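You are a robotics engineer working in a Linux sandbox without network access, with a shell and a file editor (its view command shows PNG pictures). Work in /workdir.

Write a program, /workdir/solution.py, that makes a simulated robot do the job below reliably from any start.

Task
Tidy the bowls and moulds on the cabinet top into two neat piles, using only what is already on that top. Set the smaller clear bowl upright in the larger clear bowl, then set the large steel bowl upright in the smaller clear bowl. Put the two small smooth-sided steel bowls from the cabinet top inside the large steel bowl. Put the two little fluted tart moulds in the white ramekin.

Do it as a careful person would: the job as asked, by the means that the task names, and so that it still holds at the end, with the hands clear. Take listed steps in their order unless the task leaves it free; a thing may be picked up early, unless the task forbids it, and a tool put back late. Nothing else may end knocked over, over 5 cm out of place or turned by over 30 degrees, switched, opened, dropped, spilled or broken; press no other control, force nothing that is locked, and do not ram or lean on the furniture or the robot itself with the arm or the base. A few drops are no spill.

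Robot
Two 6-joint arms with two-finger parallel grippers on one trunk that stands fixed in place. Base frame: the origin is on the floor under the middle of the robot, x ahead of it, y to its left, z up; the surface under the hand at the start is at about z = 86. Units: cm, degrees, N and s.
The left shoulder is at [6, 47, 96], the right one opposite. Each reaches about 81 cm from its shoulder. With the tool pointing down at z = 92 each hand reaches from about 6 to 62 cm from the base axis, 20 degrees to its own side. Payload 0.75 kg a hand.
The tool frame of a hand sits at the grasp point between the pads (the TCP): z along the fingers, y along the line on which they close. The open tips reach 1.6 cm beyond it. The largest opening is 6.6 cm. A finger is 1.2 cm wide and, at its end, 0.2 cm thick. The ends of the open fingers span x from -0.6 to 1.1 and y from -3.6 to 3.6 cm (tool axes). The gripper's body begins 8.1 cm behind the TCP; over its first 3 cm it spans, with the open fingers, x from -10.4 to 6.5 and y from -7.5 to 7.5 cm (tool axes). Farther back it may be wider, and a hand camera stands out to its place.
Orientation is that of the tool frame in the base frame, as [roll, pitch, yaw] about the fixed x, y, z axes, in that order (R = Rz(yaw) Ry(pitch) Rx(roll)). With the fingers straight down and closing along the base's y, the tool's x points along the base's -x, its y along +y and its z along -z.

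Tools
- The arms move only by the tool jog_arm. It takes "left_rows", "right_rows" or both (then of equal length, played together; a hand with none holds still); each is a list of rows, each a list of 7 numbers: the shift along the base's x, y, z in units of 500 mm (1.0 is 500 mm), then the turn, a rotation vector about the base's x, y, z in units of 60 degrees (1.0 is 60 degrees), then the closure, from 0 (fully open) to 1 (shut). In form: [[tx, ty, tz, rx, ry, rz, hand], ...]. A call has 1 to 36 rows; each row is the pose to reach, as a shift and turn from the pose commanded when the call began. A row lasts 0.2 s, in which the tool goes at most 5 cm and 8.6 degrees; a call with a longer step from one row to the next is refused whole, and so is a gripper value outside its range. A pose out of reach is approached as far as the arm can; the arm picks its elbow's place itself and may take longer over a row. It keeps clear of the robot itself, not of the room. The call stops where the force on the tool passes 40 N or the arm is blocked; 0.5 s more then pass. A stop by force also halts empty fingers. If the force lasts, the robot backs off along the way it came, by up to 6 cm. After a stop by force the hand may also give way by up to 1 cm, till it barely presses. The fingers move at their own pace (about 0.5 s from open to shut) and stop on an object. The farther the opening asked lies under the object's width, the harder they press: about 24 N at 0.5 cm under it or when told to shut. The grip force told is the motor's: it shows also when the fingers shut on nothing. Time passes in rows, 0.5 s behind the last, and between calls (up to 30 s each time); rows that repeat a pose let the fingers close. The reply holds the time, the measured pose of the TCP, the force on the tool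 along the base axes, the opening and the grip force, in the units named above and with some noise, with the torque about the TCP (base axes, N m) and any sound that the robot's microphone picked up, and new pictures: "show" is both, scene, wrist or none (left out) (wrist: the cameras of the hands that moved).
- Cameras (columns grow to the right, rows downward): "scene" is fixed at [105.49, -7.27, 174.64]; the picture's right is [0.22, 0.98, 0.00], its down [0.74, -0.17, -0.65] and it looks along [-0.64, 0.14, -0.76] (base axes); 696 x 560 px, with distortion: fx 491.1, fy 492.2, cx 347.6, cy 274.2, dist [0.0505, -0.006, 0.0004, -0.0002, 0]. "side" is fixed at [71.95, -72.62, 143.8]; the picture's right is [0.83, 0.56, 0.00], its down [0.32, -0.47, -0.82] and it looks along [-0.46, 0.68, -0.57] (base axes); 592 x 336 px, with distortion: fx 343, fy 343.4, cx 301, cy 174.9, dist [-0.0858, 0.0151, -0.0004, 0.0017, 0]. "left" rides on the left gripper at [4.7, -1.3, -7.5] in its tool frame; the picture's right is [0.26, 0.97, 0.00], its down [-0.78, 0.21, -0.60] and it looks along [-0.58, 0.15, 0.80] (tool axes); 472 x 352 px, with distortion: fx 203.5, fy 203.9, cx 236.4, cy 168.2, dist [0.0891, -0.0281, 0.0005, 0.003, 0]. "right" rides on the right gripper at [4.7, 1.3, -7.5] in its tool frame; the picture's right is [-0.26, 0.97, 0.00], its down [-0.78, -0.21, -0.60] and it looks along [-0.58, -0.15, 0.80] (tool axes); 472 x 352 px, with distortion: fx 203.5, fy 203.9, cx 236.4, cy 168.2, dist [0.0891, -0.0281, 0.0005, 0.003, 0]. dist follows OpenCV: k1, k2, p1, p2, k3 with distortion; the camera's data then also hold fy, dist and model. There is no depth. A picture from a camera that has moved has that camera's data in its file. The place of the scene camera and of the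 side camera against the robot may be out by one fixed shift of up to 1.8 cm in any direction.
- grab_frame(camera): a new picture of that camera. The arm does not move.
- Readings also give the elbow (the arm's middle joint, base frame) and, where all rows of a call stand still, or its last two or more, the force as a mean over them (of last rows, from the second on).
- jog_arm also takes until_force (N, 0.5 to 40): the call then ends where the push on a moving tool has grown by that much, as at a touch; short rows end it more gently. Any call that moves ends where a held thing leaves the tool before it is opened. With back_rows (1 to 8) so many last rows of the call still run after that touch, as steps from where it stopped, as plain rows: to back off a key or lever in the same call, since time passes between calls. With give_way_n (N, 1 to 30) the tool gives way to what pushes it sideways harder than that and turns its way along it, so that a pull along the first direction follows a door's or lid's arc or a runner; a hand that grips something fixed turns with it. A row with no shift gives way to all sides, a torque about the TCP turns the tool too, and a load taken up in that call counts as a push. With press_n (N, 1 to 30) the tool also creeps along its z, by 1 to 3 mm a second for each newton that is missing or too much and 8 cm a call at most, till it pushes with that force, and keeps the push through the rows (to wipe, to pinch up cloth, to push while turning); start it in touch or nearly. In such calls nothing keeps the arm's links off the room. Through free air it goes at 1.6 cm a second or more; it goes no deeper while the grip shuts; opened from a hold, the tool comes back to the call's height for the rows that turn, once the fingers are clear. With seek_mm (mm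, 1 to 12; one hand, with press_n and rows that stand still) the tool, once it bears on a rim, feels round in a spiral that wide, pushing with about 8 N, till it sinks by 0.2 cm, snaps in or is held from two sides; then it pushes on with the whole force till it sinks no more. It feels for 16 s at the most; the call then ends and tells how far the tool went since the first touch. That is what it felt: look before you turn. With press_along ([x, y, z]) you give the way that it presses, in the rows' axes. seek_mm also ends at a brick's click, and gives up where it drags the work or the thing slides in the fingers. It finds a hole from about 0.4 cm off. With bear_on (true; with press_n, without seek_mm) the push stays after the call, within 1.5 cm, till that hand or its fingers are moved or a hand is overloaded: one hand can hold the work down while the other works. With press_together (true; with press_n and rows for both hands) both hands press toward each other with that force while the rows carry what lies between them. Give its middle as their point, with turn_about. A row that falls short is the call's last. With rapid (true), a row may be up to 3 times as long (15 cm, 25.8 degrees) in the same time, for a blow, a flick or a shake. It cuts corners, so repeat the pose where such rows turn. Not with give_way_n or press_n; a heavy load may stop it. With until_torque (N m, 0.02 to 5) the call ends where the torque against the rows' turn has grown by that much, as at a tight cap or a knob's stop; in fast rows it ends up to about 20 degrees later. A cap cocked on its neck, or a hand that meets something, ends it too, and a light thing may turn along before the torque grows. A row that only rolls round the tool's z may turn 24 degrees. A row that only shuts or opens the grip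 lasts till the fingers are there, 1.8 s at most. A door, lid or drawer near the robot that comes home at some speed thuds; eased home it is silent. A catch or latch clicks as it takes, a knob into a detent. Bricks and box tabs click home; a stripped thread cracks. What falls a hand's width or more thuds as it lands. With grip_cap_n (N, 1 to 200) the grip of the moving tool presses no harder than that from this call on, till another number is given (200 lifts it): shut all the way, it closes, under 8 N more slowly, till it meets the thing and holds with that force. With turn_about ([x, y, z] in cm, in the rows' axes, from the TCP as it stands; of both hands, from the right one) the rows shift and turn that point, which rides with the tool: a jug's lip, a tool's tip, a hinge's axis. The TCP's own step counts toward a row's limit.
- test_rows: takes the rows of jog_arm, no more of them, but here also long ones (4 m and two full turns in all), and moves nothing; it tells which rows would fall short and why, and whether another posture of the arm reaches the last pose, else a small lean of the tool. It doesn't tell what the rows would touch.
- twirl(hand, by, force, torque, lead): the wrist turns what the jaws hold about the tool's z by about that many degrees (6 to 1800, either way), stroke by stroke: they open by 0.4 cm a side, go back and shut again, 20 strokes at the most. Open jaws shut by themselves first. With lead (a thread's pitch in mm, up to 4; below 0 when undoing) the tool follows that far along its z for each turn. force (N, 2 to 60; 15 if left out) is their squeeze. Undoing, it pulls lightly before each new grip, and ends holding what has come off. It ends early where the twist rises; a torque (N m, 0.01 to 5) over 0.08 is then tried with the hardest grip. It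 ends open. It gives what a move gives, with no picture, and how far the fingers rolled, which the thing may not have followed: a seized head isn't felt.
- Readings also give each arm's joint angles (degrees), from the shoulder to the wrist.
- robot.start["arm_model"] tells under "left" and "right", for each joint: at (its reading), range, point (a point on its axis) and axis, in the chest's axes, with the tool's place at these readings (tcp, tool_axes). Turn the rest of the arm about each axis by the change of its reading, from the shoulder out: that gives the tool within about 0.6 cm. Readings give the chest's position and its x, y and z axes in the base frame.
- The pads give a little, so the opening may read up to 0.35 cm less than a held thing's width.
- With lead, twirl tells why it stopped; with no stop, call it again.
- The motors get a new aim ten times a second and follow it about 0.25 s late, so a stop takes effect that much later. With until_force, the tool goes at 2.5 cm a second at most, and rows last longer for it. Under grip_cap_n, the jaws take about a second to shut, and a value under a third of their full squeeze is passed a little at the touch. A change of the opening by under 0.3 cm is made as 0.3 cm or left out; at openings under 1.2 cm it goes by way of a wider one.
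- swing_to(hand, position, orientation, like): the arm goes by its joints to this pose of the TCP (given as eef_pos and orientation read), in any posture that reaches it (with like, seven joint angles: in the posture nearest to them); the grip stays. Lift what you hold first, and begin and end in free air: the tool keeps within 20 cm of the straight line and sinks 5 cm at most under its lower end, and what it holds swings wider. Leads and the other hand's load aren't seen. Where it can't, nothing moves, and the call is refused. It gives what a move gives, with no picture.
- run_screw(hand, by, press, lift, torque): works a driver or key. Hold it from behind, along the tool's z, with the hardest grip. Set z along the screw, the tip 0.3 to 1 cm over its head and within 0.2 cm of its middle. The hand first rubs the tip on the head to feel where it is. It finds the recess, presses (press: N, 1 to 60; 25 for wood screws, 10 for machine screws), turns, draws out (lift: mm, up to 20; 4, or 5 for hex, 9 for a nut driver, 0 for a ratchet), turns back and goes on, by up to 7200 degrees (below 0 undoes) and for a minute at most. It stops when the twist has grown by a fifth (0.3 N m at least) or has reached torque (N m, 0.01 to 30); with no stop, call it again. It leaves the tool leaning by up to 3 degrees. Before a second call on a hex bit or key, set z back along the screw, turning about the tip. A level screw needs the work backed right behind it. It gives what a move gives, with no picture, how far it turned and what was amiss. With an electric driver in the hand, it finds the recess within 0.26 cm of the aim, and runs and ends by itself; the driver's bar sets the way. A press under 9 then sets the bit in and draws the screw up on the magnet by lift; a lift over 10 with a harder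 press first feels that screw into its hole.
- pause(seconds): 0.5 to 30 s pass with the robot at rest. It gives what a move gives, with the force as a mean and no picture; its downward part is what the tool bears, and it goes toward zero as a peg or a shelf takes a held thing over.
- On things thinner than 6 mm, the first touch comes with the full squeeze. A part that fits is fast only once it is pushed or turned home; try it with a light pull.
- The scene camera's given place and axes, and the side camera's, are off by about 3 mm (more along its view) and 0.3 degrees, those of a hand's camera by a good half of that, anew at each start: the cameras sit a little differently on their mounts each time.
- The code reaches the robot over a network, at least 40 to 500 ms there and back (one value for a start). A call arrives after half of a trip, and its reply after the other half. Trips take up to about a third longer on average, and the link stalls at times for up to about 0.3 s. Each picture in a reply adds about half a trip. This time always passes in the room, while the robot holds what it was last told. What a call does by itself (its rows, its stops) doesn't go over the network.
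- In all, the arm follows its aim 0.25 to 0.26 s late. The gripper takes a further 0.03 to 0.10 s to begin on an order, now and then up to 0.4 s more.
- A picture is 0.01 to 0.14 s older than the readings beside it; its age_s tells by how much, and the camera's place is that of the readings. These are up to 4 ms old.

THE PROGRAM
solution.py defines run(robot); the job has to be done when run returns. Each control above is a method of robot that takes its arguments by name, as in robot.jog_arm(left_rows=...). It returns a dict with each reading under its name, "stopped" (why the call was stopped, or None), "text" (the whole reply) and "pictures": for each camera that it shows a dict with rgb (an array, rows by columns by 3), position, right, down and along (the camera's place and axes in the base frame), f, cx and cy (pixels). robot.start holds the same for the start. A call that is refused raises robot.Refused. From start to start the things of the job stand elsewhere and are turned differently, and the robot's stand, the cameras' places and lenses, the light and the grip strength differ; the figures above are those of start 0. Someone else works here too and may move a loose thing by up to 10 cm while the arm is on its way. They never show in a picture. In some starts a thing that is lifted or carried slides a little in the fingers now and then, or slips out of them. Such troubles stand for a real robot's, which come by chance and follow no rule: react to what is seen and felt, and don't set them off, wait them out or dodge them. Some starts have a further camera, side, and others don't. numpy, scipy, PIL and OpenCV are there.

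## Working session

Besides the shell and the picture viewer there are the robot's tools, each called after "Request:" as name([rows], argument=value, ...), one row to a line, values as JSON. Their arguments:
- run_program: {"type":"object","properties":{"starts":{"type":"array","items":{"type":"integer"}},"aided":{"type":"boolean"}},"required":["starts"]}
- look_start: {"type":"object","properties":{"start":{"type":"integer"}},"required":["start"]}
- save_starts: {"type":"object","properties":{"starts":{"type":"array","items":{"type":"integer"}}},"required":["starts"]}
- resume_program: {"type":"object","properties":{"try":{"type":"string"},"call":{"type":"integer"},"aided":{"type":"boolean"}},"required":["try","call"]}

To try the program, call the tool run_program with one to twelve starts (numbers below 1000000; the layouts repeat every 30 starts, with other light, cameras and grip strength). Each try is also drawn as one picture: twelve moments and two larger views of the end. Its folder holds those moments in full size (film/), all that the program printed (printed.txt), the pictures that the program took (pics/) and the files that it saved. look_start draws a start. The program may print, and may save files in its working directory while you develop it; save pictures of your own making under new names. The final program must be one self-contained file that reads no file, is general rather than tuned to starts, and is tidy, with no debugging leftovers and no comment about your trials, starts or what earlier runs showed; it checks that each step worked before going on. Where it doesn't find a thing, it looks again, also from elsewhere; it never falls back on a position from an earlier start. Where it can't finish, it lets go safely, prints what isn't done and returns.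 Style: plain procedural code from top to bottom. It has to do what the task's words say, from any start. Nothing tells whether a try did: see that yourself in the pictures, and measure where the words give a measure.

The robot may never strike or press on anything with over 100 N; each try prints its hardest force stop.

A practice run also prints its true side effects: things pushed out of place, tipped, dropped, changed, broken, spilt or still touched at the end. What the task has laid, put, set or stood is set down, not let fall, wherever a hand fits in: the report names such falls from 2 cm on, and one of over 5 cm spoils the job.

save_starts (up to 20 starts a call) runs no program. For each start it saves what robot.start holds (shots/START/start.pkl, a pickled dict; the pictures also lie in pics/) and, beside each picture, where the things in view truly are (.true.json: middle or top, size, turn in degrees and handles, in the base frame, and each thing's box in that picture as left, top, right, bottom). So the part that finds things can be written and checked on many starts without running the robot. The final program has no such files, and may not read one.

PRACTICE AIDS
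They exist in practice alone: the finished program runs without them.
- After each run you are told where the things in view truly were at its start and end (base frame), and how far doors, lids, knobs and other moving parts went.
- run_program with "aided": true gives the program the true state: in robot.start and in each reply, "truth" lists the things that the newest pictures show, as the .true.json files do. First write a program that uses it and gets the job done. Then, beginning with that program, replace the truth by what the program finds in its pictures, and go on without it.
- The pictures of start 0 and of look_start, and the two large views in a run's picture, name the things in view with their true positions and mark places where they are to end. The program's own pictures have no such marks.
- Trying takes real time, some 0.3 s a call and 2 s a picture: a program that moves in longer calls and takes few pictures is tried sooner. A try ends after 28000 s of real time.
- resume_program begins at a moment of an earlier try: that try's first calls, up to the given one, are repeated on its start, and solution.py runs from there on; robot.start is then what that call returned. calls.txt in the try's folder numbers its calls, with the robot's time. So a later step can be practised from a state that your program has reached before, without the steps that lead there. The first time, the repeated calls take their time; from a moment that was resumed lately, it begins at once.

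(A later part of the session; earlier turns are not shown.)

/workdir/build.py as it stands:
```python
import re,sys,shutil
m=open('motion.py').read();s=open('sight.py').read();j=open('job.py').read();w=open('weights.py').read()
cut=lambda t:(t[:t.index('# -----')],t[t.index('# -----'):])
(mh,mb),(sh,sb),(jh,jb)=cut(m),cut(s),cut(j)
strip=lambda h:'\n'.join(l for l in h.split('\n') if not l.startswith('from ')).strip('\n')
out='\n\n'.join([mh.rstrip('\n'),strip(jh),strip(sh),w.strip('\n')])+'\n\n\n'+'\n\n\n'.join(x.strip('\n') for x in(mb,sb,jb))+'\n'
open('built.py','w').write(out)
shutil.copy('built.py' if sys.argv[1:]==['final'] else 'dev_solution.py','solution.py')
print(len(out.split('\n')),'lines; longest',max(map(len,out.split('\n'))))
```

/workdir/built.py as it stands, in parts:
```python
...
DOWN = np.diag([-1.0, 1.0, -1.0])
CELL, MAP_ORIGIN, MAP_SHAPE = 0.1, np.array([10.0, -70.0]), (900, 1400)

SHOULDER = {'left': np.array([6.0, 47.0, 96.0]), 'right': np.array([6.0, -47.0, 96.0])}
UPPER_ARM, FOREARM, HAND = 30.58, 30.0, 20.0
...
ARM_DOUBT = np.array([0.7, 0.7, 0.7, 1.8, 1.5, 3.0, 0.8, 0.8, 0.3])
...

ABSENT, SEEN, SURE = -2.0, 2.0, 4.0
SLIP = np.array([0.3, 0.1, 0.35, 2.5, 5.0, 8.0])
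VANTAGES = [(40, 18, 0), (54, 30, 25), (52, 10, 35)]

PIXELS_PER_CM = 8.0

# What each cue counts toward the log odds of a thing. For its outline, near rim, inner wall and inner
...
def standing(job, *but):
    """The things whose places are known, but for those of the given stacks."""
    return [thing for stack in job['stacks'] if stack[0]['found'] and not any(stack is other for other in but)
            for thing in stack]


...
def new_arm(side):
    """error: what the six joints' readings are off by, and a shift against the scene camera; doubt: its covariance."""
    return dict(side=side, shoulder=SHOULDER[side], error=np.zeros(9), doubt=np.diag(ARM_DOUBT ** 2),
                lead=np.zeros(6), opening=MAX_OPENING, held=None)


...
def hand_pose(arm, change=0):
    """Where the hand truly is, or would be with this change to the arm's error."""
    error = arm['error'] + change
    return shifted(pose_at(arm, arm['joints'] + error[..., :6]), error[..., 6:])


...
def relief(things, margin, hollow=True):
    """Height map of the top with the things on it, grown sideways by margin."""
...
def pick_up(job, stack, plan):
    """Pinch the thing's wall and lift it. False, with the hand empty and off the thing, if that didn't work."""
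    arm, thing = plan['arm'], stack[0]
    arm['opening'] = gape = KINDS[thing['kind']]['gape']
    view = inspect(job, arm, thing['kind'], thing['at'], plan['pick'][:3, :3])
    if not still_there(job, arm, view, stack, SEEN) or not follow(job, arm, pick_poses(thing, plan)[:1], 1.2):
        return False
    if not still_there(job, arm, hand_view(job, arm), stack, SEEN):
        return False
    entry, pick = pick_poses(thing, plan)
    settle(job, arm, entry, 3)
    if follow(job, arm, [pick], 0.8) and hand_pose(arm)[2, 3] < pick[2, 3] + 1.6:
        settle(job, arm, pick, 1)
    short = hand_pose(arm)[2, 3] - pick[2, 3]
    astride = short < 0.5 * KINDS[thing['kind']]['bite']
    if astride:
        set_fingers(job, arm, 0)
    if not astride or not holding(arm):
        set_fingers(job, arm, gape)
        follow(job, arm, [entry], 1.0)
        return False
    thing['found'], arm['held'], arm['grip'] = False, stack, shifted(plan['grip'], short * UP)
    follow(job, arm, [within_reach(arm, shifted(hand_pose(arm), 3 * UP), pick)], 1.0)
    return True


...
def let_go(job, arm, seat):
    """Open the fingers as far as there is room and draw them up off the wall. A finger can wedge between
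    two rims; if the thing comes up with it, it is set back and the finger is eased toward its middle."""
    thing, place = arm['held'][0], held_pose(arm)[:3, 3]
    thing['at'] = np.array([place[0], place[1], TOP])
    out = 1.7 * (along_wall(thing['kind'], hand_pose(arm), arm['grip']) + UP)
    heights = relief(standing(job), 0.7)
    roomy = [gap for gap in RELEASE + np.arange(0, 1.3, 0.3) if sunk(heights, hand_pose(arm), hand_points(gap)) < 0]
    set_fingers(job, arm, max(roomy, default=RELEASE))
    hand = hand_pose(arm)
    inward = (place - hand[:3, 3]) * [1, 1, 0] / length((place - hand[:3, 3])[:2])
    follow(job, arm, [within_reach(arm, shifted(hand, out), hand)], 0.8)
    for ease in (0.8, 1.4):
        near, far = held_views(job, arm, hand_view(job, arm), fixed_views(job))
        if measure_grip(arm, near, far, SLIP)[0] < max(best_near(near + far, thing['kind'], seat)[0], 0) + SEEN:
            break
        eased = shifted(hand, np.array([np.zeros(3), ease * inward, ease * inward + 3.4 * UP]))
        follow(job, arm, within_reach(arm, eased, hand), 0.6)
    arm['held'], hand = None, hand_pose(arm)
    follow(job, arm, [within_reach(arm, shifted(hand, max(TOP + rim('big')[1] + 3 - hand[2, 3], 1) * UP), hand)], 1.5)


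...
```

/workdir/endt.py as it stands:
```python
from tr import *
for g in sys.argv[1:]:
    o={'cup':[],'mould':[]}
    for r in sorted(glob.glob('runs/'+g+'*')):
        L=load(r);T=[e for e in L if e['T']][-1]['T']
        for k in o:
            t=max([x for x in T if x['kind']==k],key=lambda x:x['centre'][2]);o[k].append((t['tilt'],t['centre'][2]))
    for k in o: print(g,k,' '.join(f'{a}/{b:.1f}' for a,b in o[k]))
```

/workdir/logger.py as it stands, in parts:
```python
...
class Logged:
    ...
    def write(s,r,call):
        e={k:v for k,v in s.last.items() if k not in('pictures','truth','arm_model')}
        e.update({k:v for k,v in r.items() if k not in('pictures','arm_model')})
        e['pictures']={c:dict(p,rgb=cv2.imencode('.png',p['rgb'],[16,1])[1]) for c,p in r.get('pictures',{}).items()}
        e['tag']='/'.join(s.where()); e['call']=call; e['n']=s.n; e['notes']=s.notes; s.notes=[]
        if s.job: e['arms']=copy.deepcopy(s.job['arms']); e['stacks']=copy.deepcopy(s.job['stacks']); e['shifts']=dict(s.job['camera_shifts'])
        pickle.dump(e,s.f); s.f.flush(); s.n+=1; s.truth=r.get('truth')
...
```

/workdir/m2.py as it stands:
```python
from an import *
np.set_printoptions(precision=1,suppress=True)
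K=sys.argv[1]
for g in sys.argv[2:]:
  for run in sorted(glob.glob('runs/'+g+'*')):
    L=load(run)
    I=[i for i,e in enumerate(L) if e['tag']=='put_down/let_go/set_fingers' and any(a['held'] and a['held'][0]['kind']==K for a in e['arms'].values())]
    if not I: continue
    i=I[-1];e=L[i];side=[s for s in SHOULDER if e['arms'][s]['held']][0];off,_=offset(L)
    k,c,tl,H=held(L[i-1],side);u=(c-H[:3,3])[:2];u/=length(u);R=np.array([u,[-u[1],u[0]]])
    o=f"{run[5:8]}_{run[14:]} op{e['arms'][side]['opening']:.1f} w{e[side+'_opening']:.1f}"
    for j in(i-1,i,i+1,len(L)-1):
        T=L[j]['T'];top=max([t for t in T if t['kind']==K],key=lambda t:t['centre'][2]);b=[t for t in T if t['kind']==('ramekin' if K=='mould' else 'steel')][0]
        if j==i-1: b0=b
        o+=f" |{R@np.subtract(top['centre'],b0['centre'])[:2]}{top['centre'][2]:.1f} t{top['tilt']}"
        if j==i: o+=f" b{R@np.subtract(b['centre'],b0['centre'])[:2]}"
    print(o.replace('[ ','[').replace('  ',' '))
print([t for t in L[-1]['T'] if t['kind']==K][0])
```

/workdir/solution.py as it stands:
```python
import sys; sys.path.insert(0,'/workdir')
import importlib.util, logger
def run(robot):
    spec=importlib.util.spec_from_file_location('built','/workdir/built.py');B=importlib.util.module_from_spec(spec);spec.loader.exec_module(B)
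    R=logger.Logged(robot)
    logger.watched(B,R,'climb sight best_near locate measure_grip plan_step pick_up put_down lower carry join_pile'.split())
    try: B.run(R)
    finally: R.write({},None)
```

```bash
cd /workdir && export OMP_NUM_THREADS=1 OPENBLAS_NUM_THREADS=1 && cp built.py keep/built_012.py; cat runs/012_*/printed.txt; python3 endt.py 012; python3 desc.py 012; python3 an.py 012 | sed -E 's/ g[-0-9.,]+\([0-9]+\)s-?[0-9]+//g; s/ out-inf//; s/\[[^]]*\]//' | tr -d '\n' | sed 's/runs\//\n/g' | sed -E 's/ off +spread [0-9.]+//; s/ m-?[0-9]+ b-?[0-9]+//g; s/ \| / /g'
```

```text
012 cup 5/92.1 9/92.1 2/92.1 4/92.1 1/92.1 29/91.7 11/92.0 13/92.0 9/92.0 5/92.1 29/91.8 9/92.0
012 mould 0/89.3 24/89.5 4/89.3 13/89.3 6/89.3 12/89.3 22/89.7 10/89.3 1/89.4 4/89.3 4/89.3 8/89.3
77
entry (across,z)
 [[-0.29 -0.23 -0.16 -0.03  0.12  0.17  0.21]
 [-0.55 -0.44 -0.2  -0.06  0.1   0.21  0.21]]
descent
 [[-0.36 -0.27 -0.14 -0.01  0.15  0.22  0.31]
 [-0.32 -0.27 -0.15  0.05  0.18  0.35  0.39]]
final
 [[-0.41 -0.25 -0.12 -0.    0.14  0.2   0.32]
 [-0.88 -0.42 -0.19  0.04  0.15  0.2   1.  ]]
012_start71 149 mould [ 0.12 -0.06] [-0.11  0.05] [-0.33  1.  ] 2.6 2.59 1

012_start62 14 mid l t15 f0.9 t0 in7 46 steel r* t1 f0.9 t0 74 steel l t12 f0.9 t0 in24 108 cup l t20 f0.9 t0 141 cup l t5 f0.1 t5 170 mould r t20 f0.6 t0 200 mould l t8 f1.2 t0
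012_start68 14 mid l !pick_up 23 mid l t11 f0.7 t0 in6 54 steel r t20 f1.0 t0 in17 86 cup l t18 f1.1 t0 117 cup l t9 f-0.1 t9 149 mould r t29 f1.0 t0 176 mould r t8 f0.9 t24
012_start69 14 mid l !pick_up 23 mid l t14 f1.1 t0 in16 55 steel r t5 f0.3 t0 in25 87 cup r t9 f0.6 t0 117 cup l t5 f0.2 t2 147 mould r t27 f0.7 t0 177 mould r t13 f1.3 t4
012_start70 14 mid l t9 f0.6 t0 in15 50 steel r t17 f0.9 t0 in24 82 cup l t16 f1.2 t0 109 cup l t3 f0.0 t4 137 mould r t22 f1.1 t0 166 mould r t8 f1.4 t13
012_start71 14 mid l t14 f0.9 t0 in20 47 steel r t4 f0.2 t0 in23 77 cup r t8 f0.4 t0 108 cup l t7 f0.3 t1 143 mould r !pick_up 154 mould r t24 f1.1 t0 184 mould r !pick_up 193 mould r t7 f1.3 t6
012_start72 14 mid l t8 f0.8 t0 in14 42 steel r t11 f0.6 t0 in16 74 cup l t12 f0.7 t0 102 cup l t4 f0.8 t29 135 mould r t22 f0.8 t0 162 mould r !pick_up 169 mould r t8 f1.2 t12
012_start74 14 mid l t7 f0.5 t0 in18 44 steel r t9 f0.5 t0 in23 76 cup r t11 f0.7 t0 106 cup l t12 f0.5 t11 137 mould r t21 f0.8 t0 169 mould r t16 f0.9 t22
012_start76 14 mid l t15 f1.0 t0 in6 44 steel r t18 f0.9 t0 in16 73 cup l t21 f1.1 t0 103 cup l t4 f0.2 t13 136 mould r t28 f0.8 t0 163 mould r t14 f0.8 t10
012_start77 14 mid l t13 f1.0 t0 in6 45 steel r !pick_up 54 steel r t9 f0.5 t0 in15 85 cup r t12 f0.5 t0 113 cup r t1 f0.2 t9 146 mould r t19 f0.9 t0 176 mould r t9 f1.1 t1
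012_start78 14 mid l !pick_up 23 mid l t10 f0.7 t0 in23 57 steel r t10 f0.9 t0 in21 89 cup l t11 f0.9 t0 118 cup l t5 f-0.1 t5 149 mould r t31 f1.0 t0 180 mould r t12 f1.4 t4
012_start79 13 mid l t11 f0.8 t0 in0 46 steel r t8 f0.6 t0 in11 72 cup l t17 f0.9 t0 96 cup r t3 f0.4 t29 122 mould r t25 f0.9 t0 151 mould r t6 f1.2 t4
012_start94 14 mid l* !pick_up 23 mid l* t5 f0.4 t0 48 mid l* t2 f0.2 t0 75 mid r STOP87 t22 f1.7 t0 in5 108 steel r t15 f1.3 t0 in18 140 cup r t25 f2.8 t0 170 cup l* t0 f0.0 t0 197 cup r t15 f0.3 t9 228 mould r t24 f0.8 t0 255 mould r t8 f1.4 t8
```

```bash
cd /workdir && export OMP_NUM_THREADS=1 OPENBLAS_NUM_THREADS=1 && sed -i 's/^print(\[t for.*$//' m2.py && sed -i "s/b=\[t for t in T if t\['kind'\]==('ramekin' if K=='mould' else 'steel')\]\[0\]/b=min([t for t in T if t['kind']==K],key=lambda t:t['centre'][2])/; s/for j in(i-1,i,i+1,len(L)-1)/for j in(i-1,i,i+1)/; s/if j==i: o+=.*/if j==i-1: o+=f' est{tl:.0f}'/" m2.py && python3 m2.py cup 011 012 | sed 's/ w[0-9.]* / /'; python3 tr.py 012_start71 145 151
```

```text
011_60 op1.2 |[-0.2 -0.1]92.0 t9 est4 |[-0.2 -0.1]92.0 t10 |[-0.2 -0.1]92.0 t10
011_63 op2.1 |[0.2 0.1]92.2 t9 est3 |[0.2 0.1]92.0 t9 |[0.2 0.1]92.0 t9
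011_64 op2.1 |[-0.3 -0. ]92.5 t15 est8 |[-0.2 -0. ]91.8 t23 |[-0.3 -0.1]91.8 t25
011_65 op1.8 |[0.1 0.3]92.2 t6 est3 |[-0.3 -0.2]92.1 t21 |[-0.4 0.1]92.1 t11
011_66 op2.4 |[-0.4 0.5]92.2 t2 est1 |[-0.1 0.2]92.0 t15 |[-0.2 0.2]92.0 t16
011_67 op2.4 |[0.7 0.9]92.4 t7 est1 |[0.5 0.6]92.1 t10 |[0.5 0.6]92.1 t10
011_69 op2.4 |[-0.3 0.3]93.4 t8 est4 |[0.2 0.3]92.0 t14 |[0.2 0.4]92.0 t13
011_73 op1.8 |[-0.6 0.7]92.6 t10 est3 |[-0.2 0.7]92.2 t11 |[-0.2 0.7]92.2 t11
011_75 op2.1 |[0.1 0. ]92.5 t11 est4 |[0.3 0.1]92.0 t12 |[0.3 0.1]92.0 t12
011_80 op2.4 |[-0.8 -0.1]92.4 t9 est1 |[-0.3 0. ]92.1 t2 |[-0.3 0.1]92.1 t2
011_86 op1.5 |[-1.2 0.7]92.6 t6 est1 |[-1.2 0.5]92.4 t2 |[-0.8 0.4]92.2 t20
011_91 op1.2 |[-0.6 -1. ]92.5 t3 est3 |[-0.7 -1.1]92.3 t3 |[-0.6 -1.3]92.2 t8
012_62 op2.4 |[-0.6 0.1]92.2 t5 est3 |[-0.3 0.2]92.1 t5 |[-0.3 0.2]92.1 t5
012_68 op1.8 |[0.3 0.1]92.0 t9 est0 |[0.3 0.1]92.1 t9 |[0.3 0.1]92.1 t9
012_69 op1.5 |[0.1 -0.1]92.3 t5 est3 |[0.2 -0.4]92.1 t2 |[0.2 -0.4]92.1 t2
012_70 op2.1 |[-0. -0.2]92.1 t3 est2 |[0.1 -0.1]92.1 t4 |[0.1 -0.1]92.1 t4
012_71 op2.4 |[0.1 -0.2]92.4 t7 est3 |[-0.1 0.2]92.1 t1 |[-0.1 0.2]92.1 t1
012_72 op1.8 |[-0.9 0.1]92.5 t4 est4 |[-0.7 -0.1]92.2 t11 |[-0.2 -0.3]91.7 t29
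012_74 op2.4 |[0.2 0.2]92.5 t12 est2 |[0.1 0.2]92.0 t11 |[0.1 0.2]92.0 t11
012_76 op2.1 |[-0.5 0.1]92.2 t4 est1 |[-0.3 0.1]92.0 t13 |[-0.3 0.1]92.0 t13
012_77 op2.1 |[0.1 0.1]92.2 t1 est2 |[-0.2 0. ]92.0 t9 |[-0.2 0. ]92.0 t9
012_78 op2.4 |[-0. -0.4]92.0 t5 est1 |[0. -0.4]92.1 t5 |[0. -0.4]92.1 t5
012_79 op1.2 |[0. 0.5]92.2 t3 est1 |[0. 0.3]92.0 t15 |[-0.1 0.6]91.8 t29
012_94 op1.8 |[-0.3 0.1]92.3 t15 est5 |[-0.1 0.1]92.0 t9 |[-0.1 0.1]92.0 t9
      sight mould [-0.09 -0.02] sc 2.3 refine
145 pick_up/follow right 6 [32.95 -1.23 91.27] w 2.59 F [12. 30. -0.]  []
146 pick_up/hand_view right
      sight mould [ 0.03 -0.04] sc 7.2 refine
147 pick_up/follow right 6 [33.43 -2.22 89.08] w 2.59 F [11. 28. -2.]  []
148 pick_up/settle/follow right 3 [33.68 -1.82 90.03] w 2.59 F [ -9. -20.  -4.]  []
149 pick_up/set_fingers right 2 [33.7  -1.81 90.05] w 2.59 F [ -8. -18.  -4.]  []
150 pick_up/follow right 4 [32.9  -1.42 91.14] w 2.59 F [ -9. -23.  -3.]  []
```

```bash
cd /workdir && export OMP_NUM_THREADS=1 OPENBLAS_NUM_THREADS=1 && python3 - <<'E'
m=open('motion.py').read();j=open('job.py').read();s=open('sight.py').read()
def rep(t,a,b):
    assert t.count(a)==1,a
    return t.replace(a,b)
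j=rep(j,"and hand_pose(arm)[2, 3] < pick[2, 3] + 1.6:","and 0.3 < hand_pose(arm)[2, 3] - pick[2, 3] < 1.6:")
j=rep(j,"heights = relief(standing(job), 0.7)","heights = relief(standing(job), 0.2)")
j=rep(j,"""ABSENT, SEEN, SURE = -2.0, 2.0, 4.0
SLIP = np.array([0.3, 0.1, 0.35, 2.5, 5.0, 8.0])
VANTAGES = [(40, 18, 0), (54, 30, 25), (52, 10, 35)]
""","""# Levels of evidence for a thing, as log odds.
ABSENT, SEEN, SURE = -2.0, 2.0, 4.0

# How far a thing tends to slide (x, y, z) and to turn (about x, y, z) in the pinch.
SLIP = np.array([0.3, 0.1, 0.35, 2.5, 5.0, 8.0])

# Places from which a hand overlooks the top: x, y toward the arm's own side, and forward lean.
VANTAGES = [(40, 18, 0), (54, 30, 25), (52, 10, 35)]
""")
s=rep(s,"PIXELS_PER_CM = 8.0\n","# Close-up pictures are shrunk to about this scale before they are read.\nPIXELS_PER_CM = 8.0\n")
m=rep(m,"""CELL, MAP_ORIGIN, MAP_SHAPE = 0.1, np.array([10.0, -70.0]), (900, 1400)

SHOULDER""","""
# The grid of the height maps.
CELL, MAP_ORIGIN, MAP_SHAPE = 0.1, np.array([10.0, -70.0]), (900, 1400)

# The arms. Reach is from shoulder to wrist; a joint trails its command by its play;
# ARM_DOUBT is how far each part of an arm's error (see new_arm) may be from zero.
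SHOULDER""")
m=rep(m,'''    """error: what the six joints' readings are off by, and a shift against the scene camera; doubt: its covariance."""
''','''    """error: what the six joints' readings are off by, and a shift against the scene camera; doubt: its covariance;
    lead: how far each joint's command is ahead of the joint."""
''')
open('motion.py','w').write(m);open('job.py','w').write(j);open('sight.py','w').write(s)
E
python3 build.py; sed -n 1,100p built.py; python3 - <<'E'
import ast,re
src=open('/workdir/built.py').read();t=ast.parse(src)
names=[n.name for n in t.body if isinstance(n,ast.FunctionDef)]+[x.id for n in t.body if isinstance(n,ast.Assign) for tg in n.targets for x in ast.walk(tg) if isinstance(x,ast.Name)]
print('unused',[n for n in names if len(re.findall(r'\b'+n+r'\b',src))<2])
for f in t.body:
    if isinstance(f,ast.FunctionDef):
        st={x.id for x in ast.walk(f) if isinstance(x,ast.Name) and isinstance(x.ctx,ast.Store)}|{a.arg for a in f.args.args}
        ld={x.id for x in ast.walk(f) if isinstance(x,ast.Name) and isinstance(x.ctx,ast.Load)}
        if st-ld-{'_'}: print(f.name,'unused',st-ld)
        sh=st&set(names)
        if sh: print(f.name,'shadows',sh)
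E
```

```text
1072 lines; longest 120
"""Piles the bowls and the tart moulds on the cabinet top.

The things are found by laying models of their outlines over the pictures. The fixed cameras
give the layout; the hand cameras correct each arm's model and show how a thing sits in the
fingers. Each thing is pinched by its wall and lowered into its pile.

Lengths are in cm, angles in degrees. A pose is a 4x4 matrix in the base frame, and a thing's
frame sits at the middle of its foot. A stack is a list of nested things, the lowest first.
"""
import cv2
import numpy as np
from scipy.spatial.transform import Rotation

PILES = {'big': ['mid', 'steel', 'cup', 'cup'], 'ramekin': ['mould', 'mould']}
GLASS = ('big', 'mid')

# wall: outer (radius, height) from foot to rim; floor: radius of the inner floor; seat: height at
# which the next thing rests in it; lean: slope of the wall at the rim; bite: how far the fingers
# reach below the rim; gape: their opening before the grasp; leeway: their distance from the pile.
KINDS = {
    'ramekin': dict(name='white ramekin', wall=[(3.5, 0), (4.05, 5.0)], thick=0.35, floor=3.1, seat=0.4),
    'steel': dict(name='large steel bowl', wall=[(3.2, 0), (4.6, 1.7), (5.8, 3.6), (6.5, 6.1)],
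                  thick=0.2, floor=3.15, seat=0.4, lean=8, bite=2.0, gape=3.6, leeway=1.0),
    'cup': dict(name='small steel bowl', wall=[(3.15, 0), (3.85, 3.4)],
                thick=0.15, floor=2.9, seat=3.1, lean=7, bite=1.5, gape=3.0, leeway=0.7),
    'mould': dict(name='tart mould', wall=[(1.85, 0), (3.1, 2.7)],
                  thick=0.15, floor=1.7, seat=1.5, lean=20, bite=1.25, gape=2.6, leeway=0.25),
    'big': dict(name='larger clear bowl', wall=[(4.6, 0), (7.1, 1.9), (8.8, 4.4), (9.6, 6.6), (9.9, 8.1)],
                thick=0.3, floor=4.8, seat=0.4),
    'mid': dict(name='smaller clear bowl', wall=[(3.9, 0), (6.0, 1.6), (7.45, 3.75), (8.15, 5.6), (8.4, 6.9)],
                thick=0.3, floor=4.1, seat=0.4, lean=12, bite=2.3, gape=4.4, leeway=1.0),
}

TOP = 86.0
UP = np.array([0.0, 0.0, 1.0])
DOWN = np.diag([-1.0, 1.0, -1.0])

# The grid of the height maps.
CELL, MAP_ORIGIN, MAP_SHAPE = 0.1, np.array([10.0, -70.0]), (900, 1400)

# The arms. Reach is from shoulder to wrist; a joint trails its command by its play;
# ARM_DOUBT is how far each part of an arm's error (see new_arm) may be from zero.
SHOULDER = {'left': np.array([6.0, 47.0, 96.0]), 'right': np.array([6.0, -47.0, 96.0])}
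UPPER_ARM, FOREARM, HAND = 30.58, 30.0, 20.0
EASY_REACH, FULL_REACH = 58.0, 60.2
JOINT_PLAY = np.array([0.13, 1.2, 0.35, 0.1, 0.17, 0.1])
ARM_DOUBT = np.array([0.7, 0.7, 0.7, 1.8, 1.5, 3.0, 0.8, 0.8, 0.3])
MAX_OPENING, RELEASE = 6.6, 1.2

# Costs of a plan: one under EASY is taken at once, one over FEASIBLE is not tried.
EASY, FEASIBLE = 4.0, 16.0

# Levels of evidence for a thing, as log odds.
ABSENT, SEEN, SURE = -2.0, 2.0, 4.0

# How far a thing tends to slide (x, y, z) and to turn (about x, y, z) in the pinch.
SLIP = np.array([0.3, 0.1, 0.35, 2.5, 5.0, 8.0])

# Places from which a hand overlooks the top: x, y toward the arm's own side, and forward lean.
VANTAGES = [(40, 18, 0), (54, 30, 25), (52, 10, 35)]

# Close-up pictures are shrunk to about this scale before they are read.
PIXELS_PER_CM = 8.0

# What each cue counts toward the log odds of a thing. For its outline, near rim, inner wall and inner
# floor in turn: being in sight, an edge along it, texture, light. Then, across the outline: the step in
# tint, the step in light and its size, and the texture outside. There is a set for the fixed cameras, one
# for the hands' cameras, and one for a hand's look at the topmost thing in a pile.
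WEIGHTS = {
    'fixed': {
        'ramekin': [-27, 19, 2, 6, -1, 20, 9, 9, 5, -2, 2, 8, -4, -3, 1, 2, -2, 3, -5, 2],
        'steel': [-29, 10, 11, -1, -5, 7, 11, 3, 2, 10, 8, -6, -4, -1, 5, 0, -9, -1, -2, -7],
        'cup': [-27, 9, 12, 0, -5, 7, 10, 2, 1, -6, 0, -2, 0, 7, 7, -2, -12, 2, 3, -13],
        'mould': [-24, 13, 14, -1, -6, 14, 10, 10, 6, -18, 4, 8, -2, 12, 5, 0, -2, 1, -1, -14],
        'big': [-40, 29, 15, 0, -3, 20, 12, -3, 3, 1, 2, 5, 2, 4, 10, 3, 23, -6, -6, -15],
        'mid': [-40, 31, 13, 1, -3, 21, 16, -2, 2, -3, 7, 8, 1, 5, 8, -1, 24, -7, -19, -10],
    },
    'hand': {
        'ramekin': [-38, 30, 1, 7, -9, 26, 5, 10, 4, 7, 0, 8, -4, 4, 3, 2, 2, 6, -5, 2],
        'steel': [-31, 18, 9, 2, -7, 14, 7, 1, -3, 24, 0, -6, -7, 8, 3, 1, -9, -5, -2, -5],
        'cup': [-30, 10, 11, 0, -7, 18, 9, 2, 0, 2, 5, -9, -6, 20, -2, 2, -7, 1, 4, -6],
        'mould': [-26, 14, 8, 3, -5, 12, 8, 6, 6, -19, 2, -1, -1, 17, -2, 4, 0, 4, -3, -2],
        'big': [-34, 41, -1, 19, -8, 27, 12, 3, 3, 10, -4, 9, -3, 14, 0, 7, 26, -11, -20, -16],
        'mid': [-26, 31, -1, 13, -10, 23, 8, 0, 2, 8, -1, 8, -2, 19, -4, 7, 20, -7, -23, -9],
    },
    'nested': {
        'cup': [-12, 9, 9, 6, -9, 16, 9, 2, -3, 2, -1, 0, -6, 10, -3, 1, 2, 1, 2, 0],
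        'mould': [-9, 3, 6, -8, 3, 2, -3, 0, 0, -15, 4, -8, -3, 7, -5, 7, -5, 5, -5, 5],
    },
}


# ---------------------------------------------------------------- geometry

def make_pose(place, turn=np.eye(3)):
    place, turn = np.asarray(place, float), np.asarray(turn)
    pose = np.zeros(np.broadcast_shapes(place.shape[:-1], turn.shape[:-2]) + (4, 4))
    pose[..., :3, :3], pose[..., :3, 3], pose[..., 3, 3] = turn, place, 1
    return pose

unused ['run']
```

```bash
cd /workdir && python3 build.py final && cp solution.py keep/final_013.py && python3 -c "import solution" && grep -nE "open\(|pickle|logger|truth|import " solution.py; md5sum solution.py
```

```text
1072 lines; longest 120
10:import cv2
11:import numpy as np
12:from scipy.spatial.transform import Rotation
2673c6871a79d25174666a54d45dc054  solution.py
```

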